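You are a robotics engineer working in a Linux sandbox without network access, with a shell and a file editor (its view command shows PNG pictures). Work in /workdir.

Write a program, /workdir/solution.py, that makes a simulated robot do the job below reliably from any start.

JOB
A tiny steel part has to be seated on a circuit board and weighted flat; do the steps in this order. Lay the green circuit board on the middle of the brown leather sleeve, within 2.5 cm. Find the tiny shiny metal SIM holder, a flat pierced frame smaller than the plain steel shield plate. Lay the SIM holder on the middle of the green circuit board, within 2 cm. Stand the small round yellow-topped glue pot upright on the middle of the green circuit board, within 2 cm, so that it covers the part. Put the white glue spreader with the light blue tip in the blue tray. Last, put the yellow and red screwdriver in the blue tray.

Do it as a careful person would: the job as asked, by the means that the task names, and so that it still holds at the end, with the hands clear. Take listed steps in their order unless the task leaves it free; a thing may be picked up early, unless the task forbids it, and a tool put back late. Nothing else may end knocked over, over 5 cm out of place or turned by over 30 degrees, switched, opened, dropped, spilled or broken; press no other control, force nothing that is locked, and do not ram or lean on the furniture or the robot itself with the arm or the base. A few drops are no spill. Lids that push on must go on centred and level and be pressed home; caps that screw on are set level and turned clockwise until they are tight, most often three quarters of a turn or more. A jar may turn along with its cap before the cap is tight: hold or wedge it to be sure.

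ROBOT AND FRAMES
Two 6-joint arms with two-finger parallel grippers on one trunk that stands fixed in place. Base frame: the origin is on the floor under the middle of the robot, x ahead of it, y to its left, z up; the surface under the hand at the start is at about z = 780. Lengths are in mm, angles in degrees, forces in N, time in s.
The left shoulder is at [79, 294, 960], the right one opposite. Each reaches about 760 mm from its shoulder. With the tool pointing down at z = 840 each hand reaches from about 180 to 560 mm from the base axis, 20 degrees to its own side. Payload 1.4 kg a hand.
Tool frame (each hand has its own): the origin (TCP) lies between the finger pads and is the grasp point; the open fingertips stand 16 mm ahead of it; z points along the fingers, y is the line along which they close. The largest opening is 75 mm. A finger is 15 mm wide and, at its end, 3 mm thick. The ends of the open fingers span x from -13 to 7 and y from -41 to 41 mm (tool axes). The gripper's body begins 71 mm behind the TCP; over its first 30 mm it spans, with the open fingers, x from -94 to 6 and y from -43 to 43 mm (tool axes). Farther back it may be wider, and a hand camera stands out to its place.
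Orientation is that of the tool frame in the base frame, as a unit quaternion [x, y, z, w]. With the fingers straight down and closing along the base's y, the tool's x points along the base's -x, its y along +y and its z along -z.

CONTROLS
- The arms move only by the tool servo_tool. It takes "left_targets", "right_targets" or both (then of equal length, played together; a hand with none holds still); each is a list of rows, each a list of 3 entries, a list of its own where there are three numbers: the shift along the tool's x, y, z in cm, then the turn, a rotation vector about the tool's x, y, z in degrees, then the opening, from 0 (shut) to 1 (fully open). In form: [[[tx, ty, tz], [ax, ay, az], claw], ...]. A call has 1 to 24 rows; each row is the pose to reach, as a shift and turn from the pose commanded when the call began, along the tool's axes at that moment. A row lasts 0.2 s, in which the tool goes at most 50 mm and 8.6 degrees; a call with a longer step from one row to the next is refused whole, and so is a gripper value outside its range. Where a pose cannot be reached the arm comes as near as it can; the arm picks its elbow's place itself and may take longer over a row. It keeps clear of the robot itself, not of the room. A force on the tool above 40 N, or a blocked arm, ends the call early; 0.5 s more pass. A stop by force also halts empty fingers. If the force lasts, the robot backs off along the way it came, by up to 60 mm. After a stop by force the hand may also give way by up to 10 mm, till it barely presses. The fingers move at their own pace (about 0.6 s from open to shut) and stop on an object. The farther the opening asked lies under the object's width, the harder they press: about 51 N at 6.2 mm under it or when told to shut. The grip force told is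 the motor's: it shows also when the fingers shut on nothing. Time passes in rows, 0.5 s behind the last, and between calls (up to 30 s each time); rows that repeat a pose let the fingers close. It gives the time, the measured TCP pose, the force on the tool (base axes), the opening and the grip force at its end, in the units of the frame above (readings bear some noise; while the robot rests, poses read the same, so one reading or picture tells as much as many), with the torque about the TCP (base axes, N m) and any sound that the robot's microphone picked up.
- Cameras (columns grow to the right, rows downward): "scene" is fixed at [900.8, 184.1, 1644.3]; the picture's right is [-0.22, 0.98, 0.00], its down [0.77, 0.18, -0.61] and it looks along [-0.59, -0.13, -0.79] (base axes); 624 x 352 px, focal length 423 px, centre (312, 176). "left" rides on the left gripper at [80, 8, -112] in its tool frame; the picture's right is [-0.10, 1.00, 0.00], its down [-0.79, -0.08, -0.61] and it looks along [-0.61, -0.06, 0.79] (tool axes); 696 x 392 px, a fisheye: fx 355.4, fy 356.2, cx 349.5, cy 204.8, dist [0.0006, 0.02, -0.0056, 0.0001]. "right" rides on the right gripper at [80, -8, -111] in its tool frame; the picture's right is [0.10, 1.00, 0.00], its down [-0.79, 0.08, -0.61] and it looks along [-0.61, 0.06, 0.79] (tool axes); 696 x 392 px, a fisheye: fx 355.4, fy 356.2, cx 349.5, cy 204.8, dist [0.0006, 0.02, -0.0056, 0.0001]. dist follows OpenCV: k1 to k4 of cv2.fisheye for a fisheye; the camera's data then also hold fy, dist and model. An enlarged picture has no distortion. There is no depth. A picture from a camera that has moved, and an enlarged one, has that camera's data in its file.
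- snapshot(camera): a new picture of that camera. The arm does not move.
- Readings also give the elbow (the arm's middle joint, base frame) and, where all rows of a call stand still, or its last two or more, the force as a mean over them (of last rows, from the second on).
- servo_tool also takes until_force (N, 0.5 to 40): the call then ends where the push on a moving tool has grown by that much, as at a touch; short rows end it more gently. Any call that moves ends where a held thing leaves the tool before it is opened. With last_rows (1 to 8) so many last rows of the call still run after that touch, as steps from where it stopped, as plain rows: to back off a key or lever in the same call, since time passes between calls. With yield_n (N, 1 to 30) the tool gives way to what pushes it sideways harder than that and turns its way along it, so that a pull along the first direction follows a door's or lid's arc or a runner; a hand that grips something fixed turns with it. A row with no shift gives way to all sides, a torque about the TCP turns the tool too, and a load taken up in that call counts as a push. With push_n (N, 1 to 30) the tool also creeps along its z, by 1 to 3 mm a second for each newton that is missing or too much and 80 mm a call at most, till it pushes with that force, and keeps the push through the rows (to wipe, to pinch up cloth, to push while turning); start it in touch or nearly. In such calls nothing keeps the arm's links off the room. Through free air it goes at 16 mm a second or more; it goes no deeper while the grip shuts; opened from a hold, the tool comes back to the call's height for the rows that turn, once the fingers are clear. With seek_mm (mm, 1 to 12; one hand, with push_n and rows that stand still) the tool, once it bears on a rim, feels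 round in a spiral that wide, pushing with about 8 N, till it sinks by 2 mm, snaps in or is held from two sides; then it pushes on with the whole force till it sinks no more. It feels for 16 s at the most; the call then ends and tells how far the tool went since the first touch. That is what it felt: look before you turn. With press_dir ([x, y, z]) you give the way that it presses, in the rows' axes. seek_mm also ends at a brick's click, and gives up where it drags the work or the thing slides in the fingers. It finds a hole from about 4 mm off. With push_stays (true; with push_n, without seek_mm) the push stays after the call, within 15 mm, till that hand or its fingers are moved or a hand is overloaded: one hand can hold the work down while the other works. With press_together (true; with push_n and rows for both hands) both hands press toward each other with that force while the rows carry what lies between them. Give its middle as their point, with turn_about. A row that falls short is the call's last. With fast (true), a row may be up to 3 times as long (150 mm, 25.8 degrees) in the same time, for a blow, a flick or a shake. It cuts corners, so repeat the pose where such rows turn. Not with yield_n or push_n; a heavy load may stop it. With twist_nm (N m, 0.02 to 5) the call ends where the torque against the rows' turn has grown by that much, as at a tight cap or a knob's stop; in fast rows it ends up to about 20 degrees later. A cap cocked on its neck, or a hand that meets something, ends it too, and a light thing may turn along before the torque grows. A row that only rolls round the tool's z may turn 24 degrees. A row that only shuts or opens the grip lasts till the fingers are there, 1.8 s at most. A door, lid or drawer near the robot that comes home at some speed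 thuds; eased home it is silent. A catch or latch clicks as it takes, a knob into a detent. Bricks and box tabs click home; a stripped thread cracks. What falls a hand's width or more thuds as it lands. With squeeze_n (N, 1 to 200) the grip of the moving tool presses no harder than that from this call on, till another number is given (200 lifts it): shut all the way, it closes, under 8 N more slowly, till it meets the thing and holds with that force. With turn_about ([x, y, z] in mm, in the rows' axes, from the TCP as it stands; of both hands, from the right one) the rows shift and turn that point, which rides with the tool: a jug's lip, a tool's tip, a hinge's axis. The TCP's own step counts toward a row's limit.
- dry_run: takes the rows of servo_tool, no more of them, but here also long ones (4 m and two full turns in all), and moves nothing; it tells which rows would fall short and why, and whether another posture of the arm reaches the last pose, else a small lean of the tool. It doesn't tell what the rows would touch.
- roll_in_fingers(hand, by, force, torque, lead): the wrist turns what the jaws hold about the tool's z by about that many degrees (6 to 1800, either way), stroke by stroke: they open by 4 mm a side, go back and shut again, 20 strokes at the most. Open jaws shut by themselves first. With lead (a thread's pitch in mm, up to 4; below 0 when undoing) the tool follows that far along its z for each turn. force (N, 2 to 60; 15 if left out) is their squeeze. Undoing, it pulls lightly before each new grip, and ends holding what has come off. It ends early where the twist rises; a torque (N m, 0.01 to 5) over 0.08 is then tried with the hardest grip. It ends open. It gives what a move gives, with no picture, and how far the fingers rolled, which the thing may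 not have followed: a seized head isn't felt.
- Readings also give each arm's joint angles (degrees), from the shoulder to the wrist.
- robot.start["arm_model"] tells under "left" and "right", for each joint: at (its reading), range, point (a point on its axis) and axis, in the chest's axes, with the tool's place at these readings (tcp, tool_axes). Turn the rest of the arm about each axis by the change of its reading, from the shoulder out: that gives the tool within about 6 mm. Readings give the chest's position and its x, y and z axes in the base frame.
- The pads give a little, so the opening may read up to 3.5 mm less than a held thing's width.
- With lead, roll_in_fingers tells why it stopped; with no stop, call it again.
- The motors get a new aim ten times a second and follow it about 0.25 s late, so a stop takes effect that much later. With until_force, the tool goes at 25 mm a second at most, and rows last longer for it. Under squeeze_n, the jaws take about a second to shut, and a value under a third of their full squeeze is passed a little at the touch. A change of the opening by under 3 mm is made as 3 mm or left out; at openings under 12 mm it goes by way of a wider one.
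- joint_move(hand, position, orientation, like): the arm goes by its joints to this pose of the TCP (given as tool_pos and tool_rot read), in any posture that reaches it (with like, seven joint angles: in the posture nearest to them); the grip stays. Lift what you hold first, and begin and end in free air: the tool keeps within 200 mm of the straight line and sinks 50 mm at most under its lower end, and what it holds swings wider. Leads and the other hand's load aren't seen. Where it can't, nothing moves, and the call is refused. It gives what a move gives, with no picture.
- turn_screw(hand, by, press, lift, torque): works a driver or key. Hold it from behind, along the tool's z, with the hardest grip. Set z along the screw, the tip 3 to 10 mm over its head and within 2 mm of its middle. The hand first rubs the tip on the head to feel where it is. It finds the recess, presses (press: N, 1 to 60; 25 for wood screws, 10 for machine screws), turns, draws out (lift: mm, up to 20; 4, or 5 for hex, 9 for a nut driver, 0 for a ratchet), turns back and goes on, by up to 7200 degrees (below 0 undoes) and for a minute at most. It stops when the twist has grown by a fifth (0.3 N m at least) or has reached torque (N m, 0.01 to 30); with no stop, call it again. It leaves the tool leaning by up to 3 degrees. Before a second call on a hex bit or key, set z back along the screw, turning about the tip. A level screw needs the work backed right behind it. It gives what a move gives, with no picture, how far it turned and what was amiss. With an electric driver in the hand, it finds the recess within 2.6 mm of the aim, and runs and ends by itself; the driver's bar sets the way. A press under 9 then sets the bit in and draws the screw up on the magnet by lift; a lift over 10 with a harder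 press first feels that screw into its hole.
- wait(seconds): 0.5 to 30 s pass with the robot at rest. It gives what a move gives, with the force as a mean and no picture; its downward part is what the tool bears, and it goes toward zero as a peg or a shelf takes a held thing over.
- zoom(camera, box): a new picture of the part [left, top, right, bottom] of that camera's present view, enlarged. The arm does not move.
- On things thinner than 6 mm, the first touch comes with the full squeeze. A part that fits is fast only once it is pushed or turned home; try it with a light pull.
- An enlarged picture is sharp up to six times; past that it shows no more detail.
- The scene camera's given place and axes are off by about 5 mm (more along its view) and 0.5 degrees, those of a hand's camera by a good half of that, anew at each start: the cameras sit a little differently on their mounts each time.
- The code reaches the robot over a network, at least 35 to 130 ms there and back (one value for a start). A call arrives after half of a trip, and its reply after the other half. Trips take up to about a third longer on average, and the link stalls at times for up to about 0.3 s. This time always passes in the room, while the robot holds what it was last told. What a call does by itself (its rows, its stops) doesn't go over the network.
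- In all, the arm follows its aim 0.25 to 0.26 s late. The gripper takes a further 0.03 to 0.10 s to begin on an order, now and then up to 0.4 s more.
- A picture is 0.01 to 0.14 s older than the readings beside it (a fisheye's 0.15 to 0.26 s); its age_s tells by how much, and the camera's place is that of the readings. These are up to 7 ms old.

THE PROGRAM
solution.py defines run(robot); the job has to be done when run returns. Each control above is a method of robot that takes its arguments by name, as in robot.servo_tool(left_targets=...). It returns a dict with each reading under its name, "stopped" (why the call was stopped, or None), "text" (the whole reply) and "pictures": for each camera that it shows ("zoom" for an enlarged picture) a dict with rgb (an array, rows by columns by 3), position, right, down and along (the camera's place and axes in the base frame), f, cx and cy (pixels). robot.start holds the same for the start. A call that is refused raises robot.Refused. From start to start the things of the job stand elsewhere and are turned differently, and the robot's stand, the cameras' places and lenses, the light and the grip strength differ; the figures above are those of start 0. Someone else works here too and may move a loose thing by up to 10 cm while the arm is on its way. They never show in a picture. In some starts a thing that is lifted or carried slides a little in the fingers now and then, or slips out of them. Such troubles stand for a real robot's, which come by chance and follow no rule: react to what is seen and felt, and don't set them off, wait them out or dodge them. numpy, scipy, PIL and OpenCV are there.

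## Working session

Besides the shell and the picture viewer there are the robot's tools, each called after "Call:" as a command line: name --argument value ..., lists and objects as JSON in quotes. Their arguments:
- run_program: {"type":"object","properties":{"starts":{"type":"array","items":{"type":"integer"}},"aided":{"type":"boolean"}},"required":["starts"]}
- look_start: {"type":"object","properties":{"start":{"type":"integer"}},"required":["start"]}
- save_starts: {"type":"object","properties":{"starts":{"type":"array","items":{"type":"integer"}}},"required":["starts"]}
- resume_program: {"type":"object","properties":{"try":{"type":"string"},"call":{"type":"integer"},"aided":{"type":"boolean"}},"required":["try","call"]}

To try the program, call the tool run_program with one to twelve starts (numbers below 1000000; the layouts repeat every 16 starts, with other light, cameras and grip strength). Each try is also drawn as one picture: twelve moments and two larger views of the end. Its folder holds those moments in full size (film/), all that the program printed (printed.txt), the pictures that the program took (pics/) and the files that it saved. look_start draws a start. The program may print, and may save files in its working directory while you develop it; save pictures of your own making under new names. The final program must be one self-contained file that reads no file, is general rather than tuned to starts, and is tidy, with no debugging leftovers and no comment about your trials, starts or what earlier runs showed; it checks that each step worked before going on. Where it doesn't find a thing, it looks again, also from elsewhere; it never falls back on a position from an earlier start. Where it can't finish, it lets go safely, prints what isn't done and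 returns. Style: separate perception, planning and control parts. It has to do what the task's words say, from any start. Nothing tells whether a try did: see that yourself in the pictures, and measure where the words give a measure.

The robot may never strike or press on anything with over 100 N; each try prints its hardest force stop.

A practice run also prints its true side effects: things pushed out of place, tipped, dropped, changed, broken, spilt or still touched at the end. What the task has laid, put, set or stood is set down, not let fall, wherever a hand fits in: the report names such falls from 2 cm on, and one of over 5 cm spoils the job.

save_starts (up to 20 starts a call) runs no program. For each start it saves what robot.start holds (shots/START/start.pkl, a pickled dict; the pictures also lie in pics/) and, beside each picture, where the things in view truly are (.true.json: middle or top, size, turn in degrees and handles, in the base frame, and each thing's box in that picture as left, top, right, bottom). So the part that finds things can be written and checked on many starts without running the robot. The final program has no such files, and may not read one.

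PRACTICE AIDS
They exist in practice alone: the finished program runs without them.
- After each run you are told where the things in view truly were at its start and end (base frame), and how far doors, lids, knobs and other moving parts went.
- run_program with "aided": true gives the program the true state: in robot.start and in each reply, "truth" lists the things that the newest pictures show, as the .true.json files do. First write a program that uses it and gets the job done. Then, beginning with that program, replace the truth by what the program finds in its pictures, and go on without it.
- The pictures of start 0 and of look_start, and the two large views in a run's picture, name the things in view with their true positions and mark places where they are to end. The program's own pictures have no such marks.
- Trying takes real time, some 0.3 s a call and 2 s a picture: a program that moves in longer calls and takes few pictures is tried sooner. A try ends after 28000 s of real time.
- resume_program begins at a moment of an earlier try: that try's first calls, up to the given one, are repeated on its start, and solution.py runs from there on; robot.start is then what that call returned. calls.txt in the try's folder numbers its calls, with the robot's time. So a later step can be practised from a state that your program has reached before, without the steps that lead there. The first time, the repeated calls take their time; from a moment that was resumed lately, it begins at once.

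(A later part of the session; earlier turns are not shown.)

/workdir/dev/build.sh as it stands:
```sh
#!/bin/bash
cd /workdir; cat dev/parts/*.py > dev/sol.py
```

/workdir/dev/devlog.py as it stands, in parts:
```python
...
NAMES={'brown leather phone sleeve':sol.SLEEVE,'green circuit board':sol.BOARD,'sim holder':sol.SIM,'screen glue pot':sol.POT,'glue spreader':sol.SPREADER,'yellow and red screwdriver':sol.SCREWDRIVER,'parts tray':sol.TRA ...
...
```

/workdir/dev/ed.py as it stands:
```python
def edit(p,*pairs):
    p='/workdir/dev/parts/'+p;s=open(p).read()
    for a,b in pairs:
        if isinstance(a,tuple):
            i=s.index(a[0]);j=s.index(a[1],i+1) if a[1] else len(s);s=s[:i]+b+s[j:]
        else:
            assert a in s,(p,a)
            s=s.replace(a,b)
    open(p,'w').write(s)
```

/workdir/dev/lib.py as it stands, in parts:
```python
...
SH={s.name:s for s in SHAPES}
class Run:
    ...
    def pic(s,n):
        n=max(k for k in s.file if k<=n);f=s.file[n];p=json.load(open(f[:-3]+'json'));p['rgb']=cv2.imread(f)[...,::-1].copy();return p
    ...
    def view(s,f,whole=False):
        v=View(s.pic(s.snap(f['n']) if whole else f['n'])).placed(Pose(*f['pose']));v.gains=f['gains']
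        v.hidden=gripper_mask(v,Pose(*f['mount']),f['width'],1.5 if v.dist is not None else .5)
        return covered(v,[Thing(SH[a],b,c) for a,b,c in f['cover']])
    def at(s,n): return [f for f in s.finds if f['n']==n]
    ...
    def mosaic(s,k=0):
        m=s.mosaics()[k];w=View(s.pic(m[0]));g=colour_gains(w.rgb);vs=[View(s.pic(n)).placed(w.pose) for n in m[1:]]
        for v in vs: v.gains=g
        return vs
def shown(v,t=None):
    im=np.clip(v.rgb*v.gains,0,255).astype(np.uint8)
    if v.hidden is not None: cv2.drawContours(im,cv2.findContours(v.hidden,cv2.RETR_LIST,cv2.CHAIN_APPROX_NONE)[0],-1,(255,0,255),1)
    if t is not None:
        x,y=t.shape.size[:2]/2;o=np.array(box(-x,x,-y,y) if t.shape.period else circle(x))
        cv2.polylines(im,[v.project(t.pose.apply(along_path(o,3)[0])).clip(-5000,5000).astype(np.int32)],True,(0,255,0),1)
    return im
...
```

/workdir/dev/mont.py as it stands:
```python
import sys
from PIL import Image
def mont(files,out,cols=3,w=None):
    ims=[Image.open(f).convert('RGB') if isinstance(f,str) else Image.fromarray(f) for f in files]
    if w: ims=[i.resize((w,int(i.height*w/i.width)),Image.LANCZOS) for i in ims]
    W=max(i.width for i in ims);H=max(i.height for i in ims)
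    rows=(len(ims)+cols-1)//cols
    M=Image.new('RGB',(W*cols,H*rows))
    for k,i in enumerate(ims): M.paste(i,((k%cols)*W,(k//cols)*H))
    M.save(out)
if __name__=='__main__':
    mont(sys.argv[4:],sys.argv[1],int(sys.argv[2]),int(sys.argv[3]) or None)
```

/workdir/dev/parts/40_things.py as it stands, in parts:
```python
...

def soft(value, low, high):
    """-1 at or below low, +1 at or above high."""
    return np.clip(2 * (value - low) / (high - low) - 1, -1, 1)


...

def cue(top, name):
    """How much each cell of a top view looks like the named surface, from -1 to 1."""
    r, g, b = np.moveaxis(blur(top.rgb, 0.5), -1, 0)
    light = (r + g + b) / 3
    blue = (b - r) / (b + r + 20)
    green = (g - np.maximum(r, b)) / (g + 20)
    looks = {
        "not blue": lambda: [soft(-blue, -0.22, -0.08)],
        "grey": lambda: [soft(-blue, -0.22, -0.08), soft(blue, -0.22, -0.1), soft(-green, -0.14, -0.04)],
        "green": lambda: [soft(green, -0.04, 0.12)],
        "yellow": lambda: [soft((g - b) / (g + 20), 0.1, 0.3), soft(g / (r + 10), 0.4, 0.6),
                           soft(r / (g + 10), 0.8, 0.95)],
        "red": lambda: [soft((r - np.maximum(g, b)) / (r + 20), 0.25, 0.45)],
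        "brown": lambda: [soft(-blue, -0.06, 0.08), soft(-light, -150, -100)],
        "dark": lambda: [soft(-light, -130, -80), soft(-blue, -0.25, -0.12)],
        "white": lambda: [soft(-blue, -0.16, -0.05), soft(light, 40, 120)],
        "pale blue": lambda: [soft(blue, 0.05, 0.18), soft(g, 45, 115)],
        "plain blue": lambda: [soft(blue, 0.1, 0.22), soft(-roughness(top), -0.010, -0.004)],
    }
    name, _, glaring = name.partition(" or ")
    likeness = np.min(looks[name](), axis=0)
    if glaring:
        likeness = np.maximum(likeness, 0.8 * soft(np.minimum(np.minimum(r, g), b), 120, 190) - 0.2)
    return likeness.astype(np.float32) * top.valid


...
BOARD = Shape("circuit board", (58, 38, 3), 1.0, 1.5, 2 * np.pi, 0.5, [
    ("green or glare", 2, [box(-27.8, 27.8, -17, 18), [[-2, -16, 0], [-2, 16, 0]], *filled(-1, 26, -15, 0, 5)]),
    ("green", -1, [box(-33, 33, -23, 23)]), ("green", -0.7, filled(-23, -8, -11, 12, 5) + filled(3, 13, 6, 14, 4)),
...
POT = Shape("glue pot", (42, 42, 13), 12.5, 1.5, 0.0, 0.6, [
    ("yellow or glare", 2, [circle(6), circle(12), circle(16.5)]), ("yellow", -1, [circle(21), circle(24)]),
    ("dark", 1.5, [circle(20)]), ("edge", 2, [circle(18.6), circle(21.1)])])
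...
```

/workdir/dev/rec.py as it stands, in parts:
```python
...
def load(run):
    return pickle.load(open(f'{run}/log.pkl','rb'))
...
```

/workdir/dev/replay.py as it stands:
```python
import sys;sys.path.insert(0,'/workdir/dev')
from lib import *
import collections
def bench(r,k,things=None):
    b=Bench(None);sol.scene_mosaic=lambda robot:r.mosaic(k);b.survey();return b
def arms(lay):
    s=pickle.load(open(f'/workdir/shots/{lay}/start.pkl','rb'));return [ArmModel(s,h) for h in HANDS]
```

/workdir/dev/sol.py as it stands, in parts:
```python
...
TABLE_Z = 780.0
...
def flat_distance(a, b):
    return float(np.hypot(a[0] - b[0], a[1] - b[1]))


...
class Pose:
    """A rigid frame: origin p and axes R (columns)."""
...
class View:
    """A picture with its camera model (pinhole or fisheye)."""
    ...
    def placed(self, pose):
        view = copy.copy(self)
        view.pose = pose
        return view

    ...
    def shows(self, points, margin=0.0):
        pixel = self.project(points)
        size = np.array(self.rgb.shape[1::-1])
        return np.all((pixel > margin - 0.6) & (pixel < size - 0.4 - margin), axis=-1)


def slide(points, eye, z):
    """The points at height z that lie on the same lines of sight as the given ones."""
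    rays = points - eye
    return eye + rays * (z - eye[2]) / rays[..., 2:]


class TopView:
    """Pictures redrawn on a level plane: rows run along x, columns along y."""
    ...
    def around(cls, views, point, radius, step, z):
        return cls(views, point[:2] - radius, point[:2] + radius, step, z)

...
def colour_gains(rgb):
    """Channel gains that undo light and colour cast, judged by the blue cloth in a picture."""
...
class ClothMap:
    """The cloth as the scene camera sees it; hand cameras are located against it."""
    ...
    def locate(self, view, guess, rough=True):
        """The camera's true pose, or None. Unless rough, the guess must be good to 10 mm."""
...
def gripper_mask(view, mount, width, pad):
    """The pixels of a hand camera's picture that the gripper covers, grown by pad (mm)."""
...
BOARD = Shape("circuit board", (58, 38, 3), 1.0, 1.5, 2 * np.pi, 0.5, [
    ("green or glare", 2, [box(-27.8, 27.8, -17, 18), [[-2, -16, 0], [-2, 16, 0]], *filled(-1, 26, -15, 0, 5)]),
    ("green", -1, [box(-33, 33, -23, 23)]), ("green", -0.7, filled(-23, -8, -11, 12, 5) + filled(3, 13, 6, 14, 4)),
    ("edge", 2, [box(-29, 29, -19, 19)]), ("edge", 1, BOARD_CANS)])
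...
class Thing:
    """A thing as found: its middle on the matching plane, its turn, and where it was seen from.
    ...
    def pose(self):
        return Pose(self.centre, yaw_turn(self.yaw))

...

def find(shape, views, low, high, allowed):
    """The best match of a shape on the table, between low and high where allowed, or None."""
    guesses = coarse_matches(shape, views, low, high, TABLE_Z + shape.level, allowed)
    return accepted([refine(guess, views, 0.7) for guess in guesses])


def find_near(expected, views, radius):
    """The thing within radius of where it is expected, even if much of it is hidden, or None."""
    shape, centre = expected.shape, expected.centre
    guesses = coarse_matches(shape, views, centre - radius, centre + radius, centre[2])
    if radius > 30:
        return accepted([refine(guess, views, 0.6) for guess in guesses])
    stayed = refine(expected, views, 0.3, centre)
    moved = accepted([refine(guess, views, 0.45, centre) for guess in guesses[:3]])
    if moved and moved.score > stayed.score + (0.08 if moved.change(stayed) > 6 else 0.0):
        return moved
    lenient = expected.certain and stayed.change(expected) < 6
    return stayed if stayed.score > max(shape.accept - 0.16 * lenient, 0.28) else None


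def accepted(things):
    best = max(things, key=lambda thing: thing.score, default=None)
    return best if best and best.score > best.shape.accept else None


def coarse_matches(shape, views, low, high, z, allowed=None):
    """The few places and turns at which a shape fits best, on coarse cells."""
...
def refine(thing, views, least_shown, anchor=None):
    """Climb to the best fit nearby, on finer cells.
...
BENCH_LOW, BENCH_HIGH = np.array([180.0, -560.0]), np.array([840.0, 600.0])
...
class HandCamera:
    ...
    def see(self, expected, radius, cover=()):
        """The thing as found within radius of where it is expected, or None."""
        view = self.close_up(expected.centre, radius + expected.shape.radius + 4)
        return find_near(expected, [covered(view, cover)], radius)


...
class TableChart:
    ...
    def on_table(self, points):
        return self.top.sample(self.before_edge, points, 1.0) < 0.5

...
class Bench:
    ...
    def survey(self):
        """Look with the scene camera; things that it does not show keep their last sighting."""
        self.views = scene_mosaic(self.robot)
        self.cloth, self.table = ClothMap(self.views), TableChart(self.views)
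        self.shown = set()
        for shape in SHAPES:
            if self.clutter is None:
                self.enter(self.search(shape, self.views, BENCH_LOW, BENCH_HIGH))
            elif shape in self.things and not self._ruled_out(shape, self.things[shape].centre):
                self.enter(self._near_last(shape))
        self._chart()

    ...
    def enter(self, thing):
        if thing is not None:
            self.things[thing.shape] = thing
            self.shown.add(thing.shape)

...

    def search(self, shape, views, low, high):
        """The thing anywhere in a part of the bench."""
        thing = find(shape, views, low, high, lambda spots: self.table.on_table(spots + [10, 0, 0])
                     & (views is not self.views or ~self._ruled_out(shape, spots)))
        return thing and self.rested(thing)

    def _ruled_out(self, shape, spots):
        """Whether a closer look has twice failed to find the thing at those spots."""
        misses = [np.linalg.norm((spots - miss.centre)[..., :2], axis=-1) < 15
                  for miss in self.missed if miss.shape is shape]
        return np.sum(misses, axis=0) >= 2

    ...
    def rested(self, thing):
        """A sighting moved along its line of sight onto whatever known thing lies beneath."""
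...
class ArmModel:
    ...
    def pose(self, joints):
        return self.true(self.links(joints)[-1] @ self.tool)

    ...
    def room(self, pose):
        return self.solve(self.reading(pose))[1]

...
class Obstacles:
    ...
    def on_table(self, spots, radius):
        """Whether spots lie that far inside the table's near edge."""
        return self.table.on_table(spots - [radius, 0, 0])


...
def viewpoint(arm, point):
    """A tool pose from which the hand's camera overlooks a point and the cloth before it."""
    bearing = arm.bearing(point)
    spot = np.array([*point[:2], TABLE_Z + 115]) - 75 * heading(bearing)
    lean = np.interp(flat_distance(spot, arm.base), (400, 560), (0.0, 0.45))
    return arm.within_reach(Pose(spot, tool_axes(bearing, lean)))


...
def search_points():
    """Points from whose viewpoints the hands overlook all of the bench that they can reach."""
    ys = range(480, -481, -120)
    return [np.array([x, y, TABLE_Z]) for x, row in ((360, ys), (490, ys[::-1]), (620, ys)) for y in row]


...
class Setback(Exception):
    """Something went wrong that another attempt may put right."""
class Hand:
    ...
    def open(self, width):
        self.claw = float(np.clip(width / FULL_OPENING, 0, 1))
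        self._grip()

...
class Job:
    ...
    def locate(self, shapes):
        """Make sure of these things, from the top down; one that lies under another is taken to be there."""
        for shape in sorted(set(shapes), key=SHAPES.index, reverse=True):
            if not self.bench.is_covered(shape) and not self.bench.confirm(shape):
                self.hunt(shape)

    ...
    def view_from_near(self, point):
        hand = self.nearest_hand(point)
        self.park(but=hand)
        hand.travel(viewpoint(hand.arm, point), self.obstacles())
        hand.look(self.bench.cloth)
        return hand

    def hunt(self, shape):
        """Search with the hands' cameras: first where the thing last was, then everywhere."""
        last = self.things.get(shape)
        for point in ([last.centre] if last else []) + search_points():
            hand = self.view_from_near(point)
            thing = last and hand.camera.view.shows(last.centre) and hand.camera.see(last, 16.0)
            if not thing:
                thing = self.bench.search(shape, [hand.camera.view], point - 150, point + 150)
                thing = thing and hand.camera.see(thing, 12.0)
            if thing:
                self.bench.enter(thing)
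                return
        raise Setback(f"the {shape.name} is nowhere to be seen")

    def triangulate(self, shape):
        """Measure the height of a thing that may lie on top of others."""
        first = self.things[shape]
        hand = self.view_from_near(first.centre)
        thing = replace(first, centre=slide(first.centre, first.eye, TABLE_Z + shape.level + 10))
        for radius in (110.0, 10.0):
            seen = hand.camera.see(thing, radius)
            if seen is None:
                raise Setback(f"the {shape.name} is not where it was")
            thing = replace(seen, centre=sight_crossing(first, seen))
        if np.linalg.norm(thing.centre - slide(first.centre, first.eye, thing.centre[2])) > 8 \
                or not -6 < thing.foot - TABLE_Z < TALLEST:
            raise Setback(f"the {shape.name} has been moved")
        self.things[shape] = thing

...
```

```bash
cd /workdir; grep -E "survey|confirm|see|plan|hunt|!!|shut" runs/019_start78/trace.txt | grep -v sleeve\ \\[ | cut -c1-150 | head -48
```

```text
29 3s/112 survey tray 0.62 sleeve 0.95 board -1.00 holder 0.64 pot 0.91 spread 0.81 screwd 0.97
29 3s/115 confirm False None
68 87s/264 see r12 board [ 597.7 -235.1  781. ] y-178 s0.52 T[549 370 781] y-92 t0 d[-1.4 -4.   0. ]
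68 87s/264 hunt board [ 597.7 -235.1  781. ] y-178 s0.52 T[549 370 781] y-92 t0
68 87s/264 plan right cost 174 relay False tilt 44 spin 0 w38 place [471.7  35.9 786. ]
72 92s/274 see r16 None board
72 92s/274 see r115 None board
72 92s/274 approach !! Setback('the circuit board is not where it was')
105 105s/309 survey tray 0.62 sleeve 0.95 board -1.00 holder 0.64 pot 0.91 spread 0.81 screwd 0.97
105 105s/314 confirm False board [ 597.7 -235.1  781. ] y-178 s0.52 T[549 370 781] y-92 t0
109 118s/335 see r16 None board
121 136s/367 see r16 None board
125 140s/376 see r16 None board
131 150s/394 see r16 None board
135 155s/402 see r16 None board
140 159s/413 see r16 None board
144 164s/421 see r16 None board
148 168s/429 see r16 None board
152 172s/437 see r16 None board
156 177s/446 see r16 None board
160 181s/454 see r16 None board
164 186s/461 see r16 board [ 596.2 -237.1  781. ] y-179 s0.61 T[549 370 781] y-92 t0 d[-1.5 -2.1  0. ]
164 186s/461 hunt board [ 596.2 -237.1  781. ] y-179 s0.61 T[549 370 781] y-92 t0
164 186s/461 plan right cost 143 relay False tilt 25 spin 0 w38 place [471.7  35.9 786. ]
169 191s/471 see r16 board [ 593.6 -234.7  781. ] y-177 s0.47 T[549 370 781] y-92 t0 d[-2.6  2.4  0. ]
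169 191s/471 plan right cost 118 relay False tilt 25 spin 0 w38 place [471.7  35.9 786. ]
176 200s/483 see r16 board [ 593.6 -235.4  781. ] y-178 s0.37 T[549 370 781] y-92 t0 d[ 0.  -0.8  0. ]
184 206s/498 see r16 board [ 592.4 -234.3  781. ] y-177 s0.35 T[549 370 781] y-92 t0 d[-1.1  1.1  0. ]
194 217s/518 see r16 board [ 592.4 -235.2  781. ] y-179 s0.40 T[549 370 781] y-92 t0 d[-1.1  0.2  0. ]
203 224s/536 see r16 board [ 592.8 -236.2  781. ] y-172 s0.39 T[549 370 781] y-92 t0 d[ 0.4 -0.9  0. ]
213 233s/555 see r16 board [ 593.6 -235.8  781. ] y-177 s0.41 T[549 370 781] y-92 t0 d[ 1.1 -0.6  0. ]
222 241s/572 see r16 board [ 593.2 -235.2  781. ] y-177 s0.35 T[549 370 781] y-92 t0 d[-0.4  0.6  0. ]
232 250s/592 see r16 board [ 593.4 -235.2  781. ] y-178 s0.37 T[549 370 781] y-92 t0 d[-0.2  0.6  0. ]
241 258s/610 see r16 board [ 592.8 -235.1  781. ] y-177 s0.38 T[549 370 781] y-92 t0 d[-0.6  0.2  0. ]
242 262s/619 shut 1 p[ 598.1 -234.2  806. ] lag[ 8.1  0.1 20.4] F[-4  0  4] w0.0 f13.3
242 262s/619 pick !! Setback('the circuit board is not held: the fingers are 0 mm apart')
275 275s/659 survey tray 0.62 sleeve 0.95 board -1.00 holder 0.64 pot 0.91 spread 0.81 screwd 0.97
275 275s/663 confirm False board [ 593.4 -235.2  781. ] y-178 s0.37 T[549 370 781] y-92 t0
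279 288s/679 see r16 None board
291 304s/708 see r16 None board
295 309s/715 see r16 None board
301 319s/728 see r16 None board
305 323s/736 see r16 None board
310 328s/748 see r16 None board
314 333s/757 see r16 None board
318 337s/766 see r16 None board
322 341s/774 see r16 None board
326 346s/785 see r16 None board
```

```bash
cd /workdir; cat > /tmp/v.py <<'EOF'
import sys; sys.path.insert(0,'/workdir/dev')
from lib import *
r=Run('019_start78');vs=r.mosaic(0)
ims=[]
for c in ([549,370,781],[596,-236,781]):
    t=TopView.around(vs,np.array(c,float),70,0.3,781);ims.append(np.clip(t.rgb,0,255).astype(np.uint8))
    for y in (-92,88,-178):
        x=refine(Thing(BOARD,np.array(c,float)+[-2,-2,0],np.radians(y)),vs,.7);print(x.centre,np.degrees(x.yaw).round(),round(x.score,2))
f=r.at(164)[-1];ims.append(shown(r.view(f),Thing(BOARD,*f['found'])))
sn=[c[0] for c in r.pc if c[1]=='snapshot' and c[2]['camera']!='scene'];print(sn[:16])
for n in sn[:16]:
    p=r.pic(n);v=View(p)
    if v.shows(np.array([549,370,781.]),20): print(n,v.pose.p);ims.append(p['rgb'])
mont(ims[:6],'/tmp/a.png',3,460)
EOF
python3 /tmp/v.py
```

```text
[547.6 370.2 781. ] -90.0 0.33
[548.7 370.2 781. ] 91.0 0.2
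[554.9 361.3 781. ] -172.0 0.16
[ 595.5 -235.2  781. ] -90.0 0.01
[ 588.  -236.9  781. ] 96.0 0.03
[ 593.8 -234.6  781. ] -179.0 0.13
[32, 35, 38, 41, 46, 49, 52, 55, 58, 61, 64, 67, 71, 108, 114, 117]
32 [ 221.3  407.3 1008.1]
35 [ 213.   336.6 1006.6]
38 [ 216.7  277.8 1006.7]
41 [ 239.3  206.  1008.1]
52 [ 222.2 -280.3 1004.9]
114 [ 231.7  411.5 1009.3]
117 [ 212.9  336.8 1007.2]
```

View /tmp/a.png

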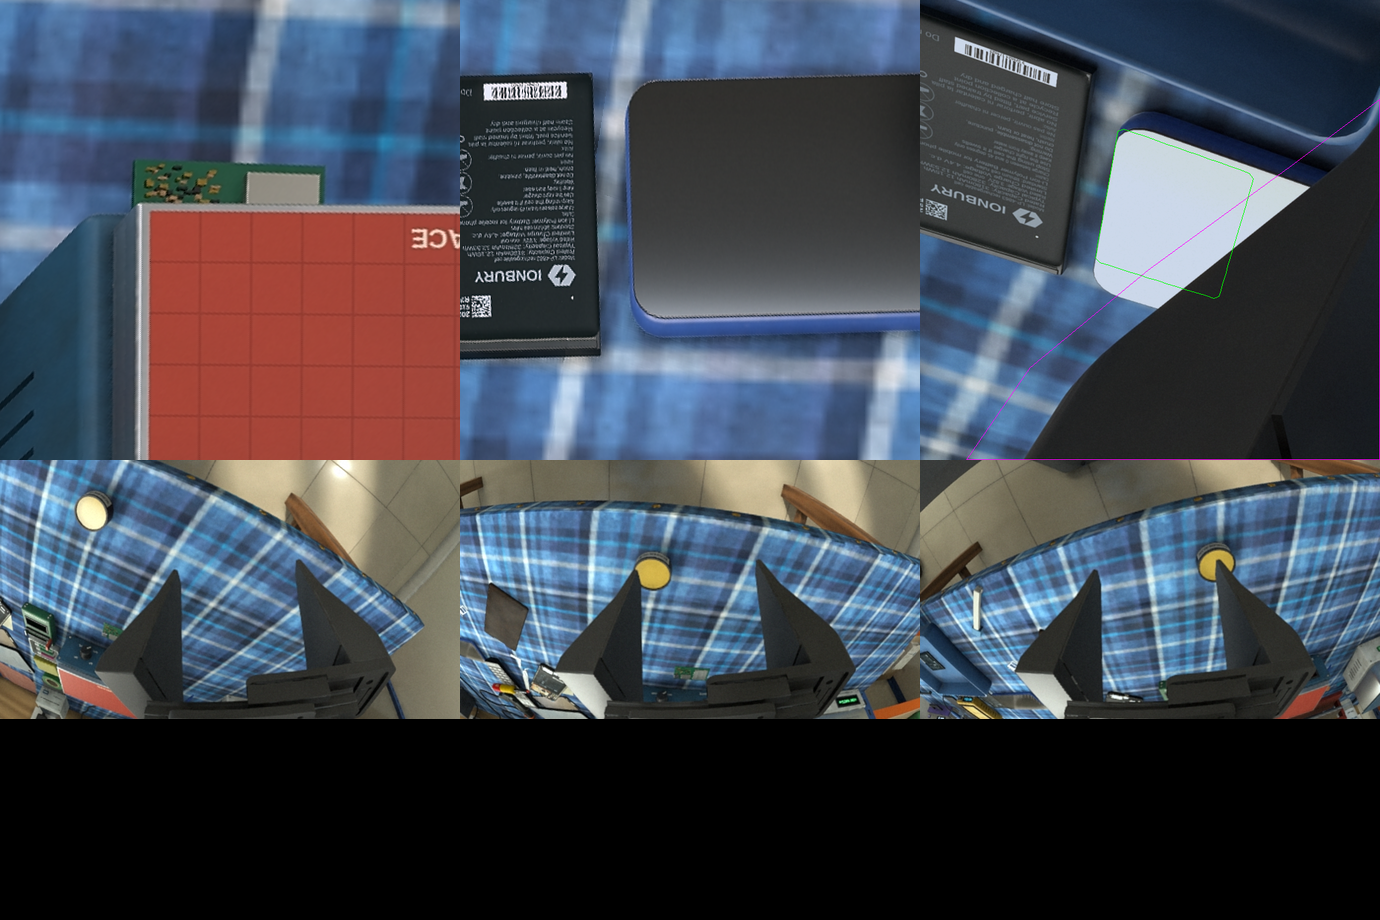

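```bash
cd /workdir; cat > dev/evalhunt.py <<'EOF'
"""false/true scores of hand-camera searches on the hunt pictures of a run: evalhunt.py run shapes"""
import sys;sys.path.insert(0,'/workdir/dev')
from lib import *
from devlog import NAMES
from multiprocessing import Pool
def views(tag,limit=60):
    r=Run(tag);cloth=ClothMap(r.mosaic(0));out=[];seen=[];T={}
    mounts={f['hand']:f['mount'] for f in r.finds};width={}
    for n,k,a,rep in r.calls:
        for t in rep.get('truth',[]):
            if t['name'] in NAMES and 'centre' in t: T[NAMES[t['name']].name]=np.array(t['centre'])
        if k=='snapshot' and a['camera']!='scene':
            v=View(r.pic(n))
            if v.pose.p[2]<960 or any(np.linalg.norm(v.pose.p-s)<25 for s in seen): continue
            seen.append(v.pose.p);v.gains=colour_gains(v.rgb)
            m=mounts.get(a['camera'])
            if m is None: m=(np.array([80,8 if a['camera']=='left' else -8,-112.]),np.array([[-.1*(1 if a['camera']=='left' else -1),1,0],[-.79,-.08*(1 if a['camera']=='left' else -1),-.61],[-.61,-.06*(1 if a['camera']=='left' else -1),.79]]).T)
            v.hidden=gripper_mask(v,Pose(*m),75,1.5);p=cloth.locate(v,v.pose)
            out.append((n,v.placed(p or v.pose),p is not None,dict(T)))
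    return out
def one(a):
    (n,v,ok,T),names=a;out=[]
    for name in names:
        sh=SH[name];c=slide(v.pose.p+v.pose.R[:,2],v.pose.p,780)
        for g in coarse_matches(sh,[v],c-170,c+170,TABLE_Z+sh.level):
            t=refine(g,[v],0.7);out.append((name,round(t.score,2),flat_distance(t.centre,T[name])<25+20*sh.round,n,t.centre[:2].round().tolist()))
    return out
if __name__=='__main__':
    f='/tmp/hunt_%s.pkl'%sys.argv[1]
    if not os.path.exists(f): pickle.dump(views(sys.argv[1]),open(f,'wb'))
    vs=pickle.load(open(f,'rb'));print(len(vs),'views',sum(v[2] for v in vs),'located')
    names=[n for n in SH if any(k in n for k in sys.argv[2].split(','))]
    with Pool(2) as p: res=sum(p.map(one,[(v,names) for v in vs]),[])
    for name in names:
        R=sorted([x for x in res if x[0]==name],key=lambda x:-x[1])
        print(name,SH[name].accept,'true',[x[1] for x in R if x[2]][:10],'false',[x[1:2]+x[3:] for x in R if not x[2]][:5])
EOF
time python3 dev/evalhunt.py 019_start78 sleeve,board,SIM,pot,spreader,screw; grep -c . runs/019_start78/trace.txt; grep -E "hunt" runs/019_start78/trace.txt | cut -c1-100
```

```text
14 views 14 located
sleeve 0.66 true [0.82, 0.73, 0.69] false [(0.54, 35, [231.0, 192.0]), (0.52, 35, [231.0, 275.0]), (0.5, 55, [225.0, -409.0]), (0.48, 35, [231.0, 236.0]), (0.48, 41, [233.0, 68.0])]
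circuit board 0.5 true [] false [(0.53, 67, [599.0, -231.0]), (0.52, 163, [593.0, -238.0]), (0.44, 108, [607.0, -235.0]), (0.44, 163, [572.0, -238.0]), (0.43, 52, [419.0, -254.0])]
SIM holder 0.44 true [0.47, 0.4, 0.36, 0.32, 0.3, 0.25] false [(0.31, 64, [588.0, -388.0]), (0.28, 64, [426.0, -238.0]), (0.27, 61, [428.0, -337.0]), (0.27, 64, [394.0, -251.0]), (0.26, 67, [426.0, -240.0])]
glue pot 0.6 true [0.92, 0.84] false [(0.4, 163, [411.0, 42.0]), (0.39, 46, [405.0, 44.0]), (0.33, 61, [602.0, -346.0]), (0.3, 64, [584.0, -419.0]), (0.3, 64, [601.0, -360.0])]
glue spreader 0.58 true [0.85, 0.8, 0.61, 0.53] false [(0.56, 108, [581.0, -227.0]), (0.53, 108, [599.0, -224.0]), (0.5, 52, [388.0, -380.0]), (0.5, 108, [583.0, -379.0]), (0.5, 163, [407.0, -242.0])]
screwdriver 0.6 true [] false [(0.43, 35, [346.0, 313.0]), (0.4, 38, [344.0, 297.0]), (0.32, 61, [597.0, -343.0]), (0.31, 108, [628.0, -350.0]), (0.3, 108, [691.0, -399.0])]
433
68 87s/264 hunt board [ 597.7 -235.1  781. ] y-178 s0.52 T[549 370 781] y-92 t0
164 186s/461 hunt board [ 596.2 -237.1  781. ] y-179 s0.61 T[549 370 781] y-92 t0
334 354s/804 hunt board [ 599.3 -226.5  781. ] y2 s0.55 T[549 370 781] y-92 t0
427 449s/989 hunt board [ 598.9 -226.   781. ] y2 s0.65 T[549 370 781] y-92 t0
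474 486s/1063 hunt board [ 596.8 -223.7  781. ] y4 s0.39 T[549 370 781] y-92 t0
550 550s/1214 hunt board [ 597.  -223.5  781. ] y4 s0.38 T[549 370 781] y-92 t0
660 652s/1437 hunt board [ 597.9 -220.5  781. ] y5 s0.36 T[549 370 781] y-92 t0
706 689s/1503 hunt board [ 597.9 -220.7  781. ] y5 s0.40 T[549 370 781] y-92 t0
753 726s/1569 hunt board [ 597.9 -220.3  781. ] y4 s0.37 T[549 370 781] y-92 t0
800 762s/1630 hunt board [ 597.8 -220.5  781. ] y4 s0.38 T[549 370 781] y-92 t0
846 798s/1691 hunt board [ 597.8 -220.5  781. ] y4 s0.38 T[549 370 781] y-92 t0
real	1m4.383s
user	1m43.678s
sys	0m0.304s
```

```bash
cd /workdir; python3 dev/evalsee.py board 016 018 | cut -c1-700; python3 - <<'EOF'
import sys; sys.path.insert(0,'/workdir/dev')
from ed import edit
edit('40_things.py',
('''    name, _, glaring = name.partition(" or ")
    likeness = np.min(looks[name](), axis=0)
    if glaring:
        likeness = np.maximum(likeness, 0.8 * soft(np.minimum(np.minimum(r, g), b), 120, 190) - 0.2)
''','''    surface = name.removeprefix("glossy ")
    likeness = np.min(looks[surface](), axis=0)
    if surface != name:
        glare = (soft(np.minimum(np.minimum(r, g), b), 120, 190) + 1) / 2
        likeness = np.maximum(likeness, glare * (1 + IN_GLARE[surface]) - 1)
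'''),
('def cue(top, name):\n    """How much each cell of a top view looks like the named surface, from -1 to 1."""',
 'def cue(top, name):\n    """How much each cell of a top view looks like the named surface, from -1 to 1.\n\n    Glare on a glossy surface counts as IN_GLARE tells.\n    """'),
('def soft(value','IN_GLARE = {"green": 0.0, "yellow": 0.6}\n\n\ndef soft(value'),
('"green or glare"','"glossy green"'),('"yellow or glare"','"glossy yellow"'),
('        "not blue": lambda: [soft(-blue, -0.22, -0.08)],\n',''))
EOF
grep -n "not blue" dev/parts/*; dev/build.sh; python3 dev/evalsee.py board 016 018 | cut -c1-700;  python3 dev/evalhunt.py 019_start78 board
```

```text
106 pct [-0.01, 0.73, 0.79]
[('016_start13', 34, -0.04, None, np.float64(3.9)), ('016_start42', 35, -0.03, None, np.float64(7.7)), ('018_start75', 36, -0.02, None, np.float64(6.1)), ('016_start33', 36, 0.05, None, np.float64(11.1)), ('016_start42', 29, 0.62, 0.62, np.float64(0.6)), ('016_start42', 84, 0.68, 0.68, np.float64(0.0)), ('016_start42', 102, 0.68, 0.68, np.float64(0.7)), ('018_start72', 67, 0.69, 0.69, np.float64(0.8)), ('016_start40', 73, 0.71, 0.72, np.float64(0.9)), ('016_start13', 102, 0.73, 0.73, np.float64(1.3)), ('016_start36', 71, 0.73, 0.73, np.float64(0.9)), ('016_start42', 73, 0.73, 0.73, np.float64(0.0)), ('018_start65', 66, 0.73, 0.73, np.float64(1.5)), ('016_start33', 89, 0.74, 0.74, np.float64(
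scene true min 0.58 false max [0.48, 0.5, 0.51, 0.51]
106 pct [-0.01, 0.73, 0.79]
[('016_start13', 34, -0.04, None, np.float64(3.9)), ('016_start42', 35, -0.03, None, np.float64(7.5)), ('018_start75', 36, -0.02, None, np.float64(3.9)), ('016_start33', 36, 0.03, None, np.float64(9.6)), ('016_start42', 29, 0.61, 0.62, np.float64(0.8)), ('016_start42', 84, 0.68, 0.68, np.float64(0.0)), ('016_start42', 102, 0.68, 0.68, np.float64(0.7)), ('018_start72', 67, 0.68, 0.69, np.float64(0.8)), ('016_start40', 73, 0.7, 0.72, np.float64(0.9)), ('016_start13', 102, 0.73, 0.73, np.float64(1.3)), ('016_start36', 71, 0.73, 0.73, np.float64(0.9)), ('016_start42', 73, 0.73, 0.73, np.float64(0.0)), ('018_start65', 66, 0.73, 0.73, np.float64(1.5)), ('016_start33', 89, 0.74, 0.74, np.float64(0.
scene true min 0.56 false max [0.42, 0.42, 0.44, 0.48]
14 views 14 located
circuit board 0.5 true [] false [(0.36, 163, [593.0, -238.0]), (0.34, 67, [595.0, -236.0]), (0.32, 52, [416.0, -253.0]), (0.32, 163, [583.0, -228.0]), (0.31, 163, [572.0, -238.0])]
```

```bash
cd /workdir; cat > /tmp/e.py <<'EOF'
import sys; sys.path.insert(0,'/workdir/dev')
from ed import edit
edit('40_things.py',
(("def find(shape, views","def find_near("),'''def find(shape, views, low, high, allowed):
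    """Whatever on the table is somewhat like a shape, between low and high where allowed; the best first."""
    guesses = coarse_matches(shape, views, low, high, TABLE_Z + shape.level, allowed)
    guesses = sorted((refine(guess, views, 0.7) for guess in guesses), key=lambda guess: -guess.score)
    return [guess for guess in guesses if guess.score > shape.accept - 0.2]


'''))
edit('47_bench.py',
("self.enter(self.search(shape, self.views, BENCH_LOW, BENCH_HIGH))","self.enter(accepted(self.guesses(shape)))"),
(("    def search(self, shape","    def _ruled_out"),'''    def guesses(self, shape):
        """Where the latest survey may show the thing."""
        things = find(shape, self.views, BENCH_LOW, BENCH_HIGH,
                      lambda spots: self._on_table(spots) & ~self._ruled_out(shape, spots))
        return [self.rested(thing) for thing in things]

    def guesses_near(self, shape, view, point):
        """Where a hand's picture may show the thing, in the part of the bench around a point."""
        return [self.rested(thing) for thing in find(shape, [view], point - 150, point + 150, self._on_table)]

    def _on_table(self, spots):
        return self.table.on_table(spots + [10, 0, 0])

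'''))
edit('80_job.py',
(("    def hunt(self, shape):","    def triangulate("),'''    def hunt(self, shape):
        """Search with the hands' cameras, at the likeliest places first, until a sighting is certain."""
        leads = ([self.things[shape]] if shape in self.things else []) + self.bench.guesses(shape)
        stops = [(lead.centre, [lead]) for lead in leads] + [(point, []) for point in search_points()]
        best = None
        for point, guesses in stops:
            camera = self.view_from_near(point).camera
            for guess in guesses + self.bench.guesses_near(shape, camera.view, point):
                seen = camera.see(replace(guess, certain=False), 16.0)
                if seen and (best is None or seen.score > best.score):
                    best = seen
            if best and best.certain:
                break
        if best is None:
            raise Setback(f"the {shape.name} is nowhere to be seen")
        self.bench.enter(best)

'''))
edit('60_plan.py',("((360, ys), (490, ys[::-1]), (620, ys))","((540, ys), (410, ys[::-1]), (670, ys))"))
EOF
python3 /tmp/e.py; dev/build.sh; grep -n "search(" dev/*.py | grep -v sol.py | head; cat > /tmp/v.py <<'EOF'
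import sys; sys.path.insert(0,'/workdir/dev')
from replay import *
r=Run('019_start78');b=bench(r,0)
print([(g.centre,round(g.score,2)) for g in b.guesses(BOARD)])
for a in arms(14):
    print([round(a.room(viewpoint(a,p))) for p in search_points() if min(arms(14),key=lambda x:flat_distance(x.base,p)).name==a.name])
EOF
python3 /tmp/v.py; grep -E "see|plan|!!|shut|withdraw|travel|lower" runs/019_start80/trace.txt | sed -n '14,70p' | grep -E "plan|!!|shut|holder" | cut -c1-150
```

```text
[(array([673.4, 213. , 781. ]), 0.44), (array([637.1, 227.4, 781. ]), 0.38), (array([637.1, 211.5, 781. ]), 0.38), (array([571.8, 228. , 781. ]), 0.37)]
[20, 18, 18, 20, 28, 30, 30, 28, 10, 17, 17, 10]
[25, 20, 18, 18, 20, 28, 30, 30, 28, 20, 6, 11, 17, 17, 10]
101 96s/318 plan left cost 8 relay False tilt 4 spin 0 w20 place [442.3 130.4 789. ]
105 107s/336 see r16 holder [414.4  14.2 781. ] y121 s0.71 T[406  12 781] y120 t0 d[ 0.5 -0.2  0. ]
105 107s/336 plan left cost -14 relay False tilt 4 spin 0 w20 place [442.3 130.4 789. ]
111 115s/351 see r16 None holder
111 115s/352 see r115 holder [443.8 -54.6 781. ] y121 s0.73 T[436 -58 781] y121 t0 d[ 29.4 -68.9   0. ]
111 115s/352 pick !! Setback('the SIM holder has been moved')
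141 128s/386 plan left cost 46 relay False tilt 25 spin 0 w16 place [442.3 130.4 789. ]
145 140s/402 see r16 holder [444.1 -54.7 781. ] y121 s0.88 T[436 -58 781] y121 t0 d[ 0.3 -0.   0. ]
145 140s/403 plan left cost 24 relay False tilt 25 spin 0 w16 place [442.3 130.4 789. ]
152 149s/416 see r16 holder [444.  -54.7 781. ] y121 s0.89 T[436 -58 781] y121 t0 d[-0.1 -0.   0. ]
162 158s/431 see r16 holder [444.  -54.8 781. ] y121 s0.90 T[436 -58 781] y121 t0 d[ 0.  -0.1  0. ]
164 162s/440 shut 2 p[446.1 -56.7 797.3] lag[ 4.6 -2.9 12.3] F[0 0 3] w15.7 f4.9
167 167s/452 withdraw !! Setback('stopped in row 2 (left hand): the held thing left the tool; the commanded pose is now the measured one')
167 167s/452 pick !! Setback('stopped in row 2 (left hand): the held thing left the tool; the commanded pose is now the measured one')
196 178s/481 plan right cost 52 relay False tilt 30 spin 0 w16 place [442.3 130.4 789. ]
200 190s/497 see r16 holder [442.5 -52.7 781. ] y120 s0.79 T[435 -56 781] y120 t0 d[-1.5  2.1  0. ]
200 190s/497 plan right cost 28 relay False tilt 25 spin 0 w16 place [442.3 130.4 789. ]
206 197s/509 see r16 holder [442.5 -52.6 781. ] y120 s0.75 T[435 -56 781] y120 t0 d[-0.   0.1  0. ]
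217 207s/527 see r16 holder [442.4 -52.6 781. ] y120 s0.75 T[435 -56 781] y120 t0 d[-0.  0.  0.]
219 211s/537 shut 2 p[449.  -51.1 796.8] lag[ 6.2  2.2 12.1] F[2 0 5] w15.7 f4.4
222 216s/550 withdraw !! Setback('stopped in row 3 (right hand): the held thing left the tool; the commanded pose is now the measured one')
222 216s/550 pick !! Setback('stopped in row 3 (right hand): the held thing left the tool; the commanded pose is now the measured one')
252 229s/584 plan right cost 55 relay False tilt 25 spin 0 w16 place [442.3 130.4 789. ]
256 239s/599 see r16 holder [444.1 -50.8 781. ] y120 s0.89 T[436 -54 781] y120 t0 d[1.6 1.7 0. ]
256 239s/600 plan right cost 33 relay False tilt 25 spin 0 w16 place [442.3 130.4 789. ]
262 248s/615 see r16 holder [444.  -50.9 781. ] y120 s0.90 T[436 -54 781] y120 t0 d[-0.1 -0.1  0. ]
273 258s/635 see r16 holder [444.  -51.1 781. ] y120 s0.91 T[436 -54 781] y120 t0 d[ 0.  -0.1  0. ]
275 262s/645 shut 2 p[444.3 -50.5 797.4] lag[ 3.5  3.2 11.1] F[-1  0  3] w15.7 f4.0
278 267s/658 withdraw !! Setback('stopped in row 2 (right hand): the held thing left the tool; the commanded pose is now the measured one')
278 267s/658 pick !! Setback('stopped in row 2 (right hand): the held thing left the tool; the commanded pose is now the measured one')
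308 278s/686 plan right cost 48 relay True tilt 0 spin 0 w20 place [372.  40. 781.]
312 290s/703 see r16 holder [441.1 -52.5 781. ] y120 s0.79 T[433 -56 781] y120 t0 d[-2.9 -1.4  0. ]
312 290s/703 plan right cost 56 relay False tilt 20 spin 0 w20 place [442.3 130.4 789. ]
318 299s/713 see r16 holder [441.2 -52.2 781. ] y120 s0.76 T[433 -56 781] y120 t0 d[0.  0.2 0. ]
329 309s/726 see r16 holder [441.1 -52.2 781. ] y120 s0.76 T[433 -56 781] y120 t0 d[-0.  0.  0.]
331 313s/733 shut 2 p[450.9 -66.3 796.8] lag[ 2.2  2.6 12.3] F[3 1 6] w19.5 f9.1
```

```bash
cd /workdir; cat > dev/stats.py <<'EOF'
import sys,glob,re,collections,os
rows=[]
for p in sys.argv[1:]:
  for d in sorted(glob.glob(f'/workdir/runs/{p}_*')):
    cur=None;done=0
    for l in open(d+'/trace.txt'):
        w=l.split()
        if len(w)<3: continue
        if w[2]=='review' and 'done' in l:
            if cur and 'f' in cur: cur.setdefault('out','ok' if int(w[-1])>cur['step'] or cur['relay'] else 'redo');rows.append(cur)
            done=int(w[-1]);cur=None
        elif w[2]=='plan' and 'tilt' in l:
            m=re.search(r'relay (\w+) tilt (\d+) spin (\S+) w(\d+)',l);cur=dict(run=os.path.basename(d).replace('_start','/'),step=done,relay=m[1]=='True',tilt=int(m[2]),w=int(m[4]))
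        elif w[2]=='shut' and cur: m=re.search(r'w(\S+) f(\S+)',l);cur['f']=float(m[2]);cur['width']=float(m[1])
        elif '!!' in l and cur and 'out' not in cur: cur['out']=w[2]+(':left' if 'left the tool' in l else ':'+l.split('!!')[1][10:50].strip())
G=collections.defaultdict(list)
for r in rows: G[r['step'],r['w'],(r['tilt']>13)+(r['tilt']>28) if r['step']==1 else 0].append(r)
for k,v in sorted(G.items()):
    print(k,'n',len(v),'ok',sum(r['out']=='ok' for r in v),'f ok',sorted(round(r['f']) for r in v if r['out']=='ok')[::max(1,len(v)//10)],[(r['run'],r['out'],r['f']) for r in v if r['out']!='ok'])
EOF
python3 dev/stats.py 015 016 018 019
```

```text
(0, 38, 0) n 26 ok 23 f ok [10, 11, 13, 14, 14, 15, 24, 24, 24, 25, 26, 29] [('015/13', 'pick:the circuit board is not held: the finge', 6.2), ('019/78', 'pick:the circuit board is not held: the finge', 13.3), ('019/78', 'pick:the circuit board is not held: the finge', 0.5)]
(0, 58, 0) n 2 ok 2 f ok [12, 25] []
(1, 16, 1) n 10 ok 3 f ok [5, 6, 7] [('015/5', 'withdraw:left', 6.5), ('018/75', 'withdraw:left', 8.6), ('018/91', 'withdraw:left', 5.3), ('019/75', 'withdraw:left', 3.8), ('019/80', 'withdraw:left', 4.9), ('019/80', 'withdraw:left', 4.4), ('019/80', 'withdraw:left', 4.0)]
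(1, 16, 2) n 3 ok 3 f ok [5, 6, 6] []
(1, 20, 0) n 20 ok 18 f ok [5, 6, 7, 7, 7, 10, 11, 11, 11] [('015/15', 'travel:left', 6.4), ('019/65', 'travel:left', 7.6)]
(1, 20, 1) n 1 ok 0 f ok [] [('019/80', 'travel:left', 9.1)]
(2, 42, 0) n 26 ok 24 f ok [16, 16, 16, 16, 16, 16, 16, 17, 18, 18, 20, 20] [('018/60', 'travel:left', 19.3), ('019/80', 'travel:left', 20.5)]
(3, 11, 0) n 23 ok 23 f ok [16, 19, 20, 20, 23, 29, 30, 31, 32, 33, 34, 36] []
(4, 21, 0) n 24 ok 23 f ok [40, 41, 41, 42, 42, 42, 42, 42, 44, 44, 45, 50] [('018/65', 'pick:the screwdriver is not held: the fingers', 13.6)]
```

```bash
cd /workdir; cat dev/exp_sim.py; cat dev/exp_force.py | head -40; python3 - <<'EOF'
import sys; sys.path.insert(0,'dev')
from lib import *
r=Run('019_start80')
for n,k,a,rep in r.calls:
    if 160<=n<=168 or 216<=n<=223:
        h='left' if n<200 else 'right'
        if h+'_tool_pos' in rep:
            rows=a.get(h+'_targets')
            print(n,k[:5],np.array(rep[h+'_tool_pos']),rep[h+'_grip_width'],rep[h+'_grip_force'],rows and (len(rows),np.array(rows[-1][0])*10,np.array(rows[-1][1])))
EOF
```

```text
import numpy as np, sol
from sol import *
def hold_for(place,lean,aim,flip):
    axes=tool_axes(np.radians(flip),np.radians(lean))
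    origin=[place,0,0]-axes@[aim,0,TIP_Z]
    origin[2]=-1-(axes@[5.5*np.sign(lean),0,TIP_Z])[2]
    return Pose(origin,axes)
def trial(job,hand,place,lean,aim,squeeze):
    def goal(back=0):
        th=job.things[SIM]
        return max(((th.pose@hold_for(place,lean,aim,f)) for f in(0,180)),key=hand.arm.room).shifted(UP*back)
    hand.open(35)
    hand.look(job.bench.cloth);job.things[SIM]=hand.camera.see(job.things[SIM],70.)
    for k in range(3):
        hand.settle(goal(9));hand.lower(goal())
        hand.look(job.bench.cloth);hand.touch(780.);job.sight(hand,SIM)
        miss=goal().inverse().apply(hand.pose.p);lag=hand.reading.p-hand.command.p
        if abs(miss[0])<1.4 or k==2: break
        hand.withdraw(UP,12.)
    c0=job.things[SIM].centre
    hand.shut(squeeze);w0=hand.width;f=job.bench.robot.last[hand.name+'_grip_force']
    w2=None
    if w0>10:
        try:
            w2='lift';hand.withdraw(UP,15.)
            back=-heading(hand.arm.bearing(c0))*30
            for i in range(3): w2='carry%d'%i;hand.nudge(back+UP*5,pace=20);hand.nudge(-back-UP*5,pace=20)
            hand.look(job.bench.cloth);w2='down'
            hand.lower(goal(),False);w2=hand.width
        except Setback as e: pass
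    print(place,lean,aim,squeeze,'k',k,'miss',miss,'w',w0,f,w2,'tips %.1f'%hand.tips_lowered,flush=True)
    hand.open(40);hand.withdraw(UP,25.)
def main(robot,variants):
    job=Job(robot);job.survey((SIM,BOARD))
    hand,plan=job.approach(STEPS[1])
    for v in variants:
        try: trial(job,hand,*v)
        except Setback as e: print(v,e);hand.open(40);hand.withdraw(UP,25.)
"""dev only: force the recovery paths"""
import sys; sys.path.insert(0,'/workdir/dev')
import numpy as np, sol, devlog
def run(robot):
    x=[t for t in robot.start['truth'] if 'sleeve' in t['name']][0]['centre'][0]
    mode={457:'hunt',415:'relay',433:'drop',351:'drop',507:'none'}[int(round(x))]
    print('mode',mode)
    if mode=='hunt':
        s0=sol.Bench.search;n0=sol.Bench._near_last
        sol.Bench.search=lambda b,sh,v,lo,hi:None if (v is b.views and sh in(sol.SIM,sol.BOARD,sol.SPREADER)) else s0(b,sh,v,lo,hi)
        sol.Bench._near_last=lambda b,sh:None if sh in(sol.SIM,sol.SPREADER) or (sh is sol.SCREWDRIVER and b.things[sh].foot<790) else n0(b,sh)
    if mode=='relay':
        p0=sol.Job.plan;a0=sol.Job.deliver;once=set()
        def plan(j,step,hand):
            if step.shape in once: return p0(j,step,hand)
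            def bias(arm,g,pose): return -22*(hand is not None and hand.arm is arm and hand.is_near(g.vantage(pose),45))
            ob=j.obstacles(but=step.shape);fin=j.nearest_hand(j.things[step.base].centre).arm
            return min((sol.plan_relay(h.arm,fin,j.things[step.shape],j.places(step,ob),ob,bias) for h in j.hands.values()),key=lambda p:p.cost)
        def deliver(j,h,step,p): once.add(step.shape);return a0(j,h,step,p)
        sol.Job.plan=plan;sol.Job.deliver=deliver
    if mode=='drop':
        c0=sol.Job.carry;once=set()
        def carry(j,tool,ob):
            h,t,g=j.holding
            if t.shape in once: return c0(j,tool,ob)
            once.add(t.shape);f0=h._play
            def play(cmds,**o):
                h._play=f0;k=int(len(cmds)*(.45 if x>400 else .25));f0(cmds[:k]);h.claw=min(1,(h.width+12)/75);f0(cmds[k:k+4]);h.claw=0;f0(cmds[k+4:k+5]*5)
            h._play=play;c0(j,tool,ob)
        sol.Job.carry=carry
    devlog.run(robot)
160 wait [436.5 -53.9 795.7] 35.2 0.1 None
163 servo [438.7 -55.3 795.5] 15.7 5.3 (3, array([0., 0., 0.]), array([0., 0., 0.]))
164 servo [439.  -55.6 795.5] 15.7 4.9 (3, array([0., 0., 0.]), array([0., 0., 0.]))
165 servo [438.9 -55.5 795.4] 15.7 5.0 (2, array([-1.6, -0.1, -4.1]), array([0., 0., 0.]))
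166 servo [436.  -52.7 796.8] 15.7 4.6 (7, array([-11.2,   1. , -15.7]), array([-0.4, -1.6,  0.2]))
167 servo [439.9 -55.8 802.9] 0.0 17.2 (2, array([-4.3,  0.8, -1.8]), array([-0.2, -0.6,  0.2]))
168 servo [440.  -55.7 803. ] 30.1 0.0 (3, array([0., 0., 0.]), array([0., 0., 0.]))
218 servo [438.5 -57.9 796.5] 15.7 4.1 (3, array([0., 0., 0.]), array([0., 0., 0.]))
219 servo [438.5 -57.6 796.5] 15.7 4.4 (3, array([0., 0., 0.]), array([0., 0., 0.]))
220 servo [438.3 -57.8 796.7] 15.7 3.7 (2, array([-1.9,  0.2, -4. ]), array([0., 0., 0.]))
221 servo [435.1 -60.2 797.5] 15.7 4.3 (6, array([ -7.2,  -4. , -14.8]), array([ 1.5,  0. , -0.8]))
222 servo [437.3 -58.3 802.3] 0.0 14.6 (3, array([-2.1, -3.3, -3.1]), array([ 0.4,  0. , -0.1]))
223 servo [437.4 -58.4 802.3] 30.1 0.1 (3, array([0., 0., 0.]), array([0., 0., 0.]))
```

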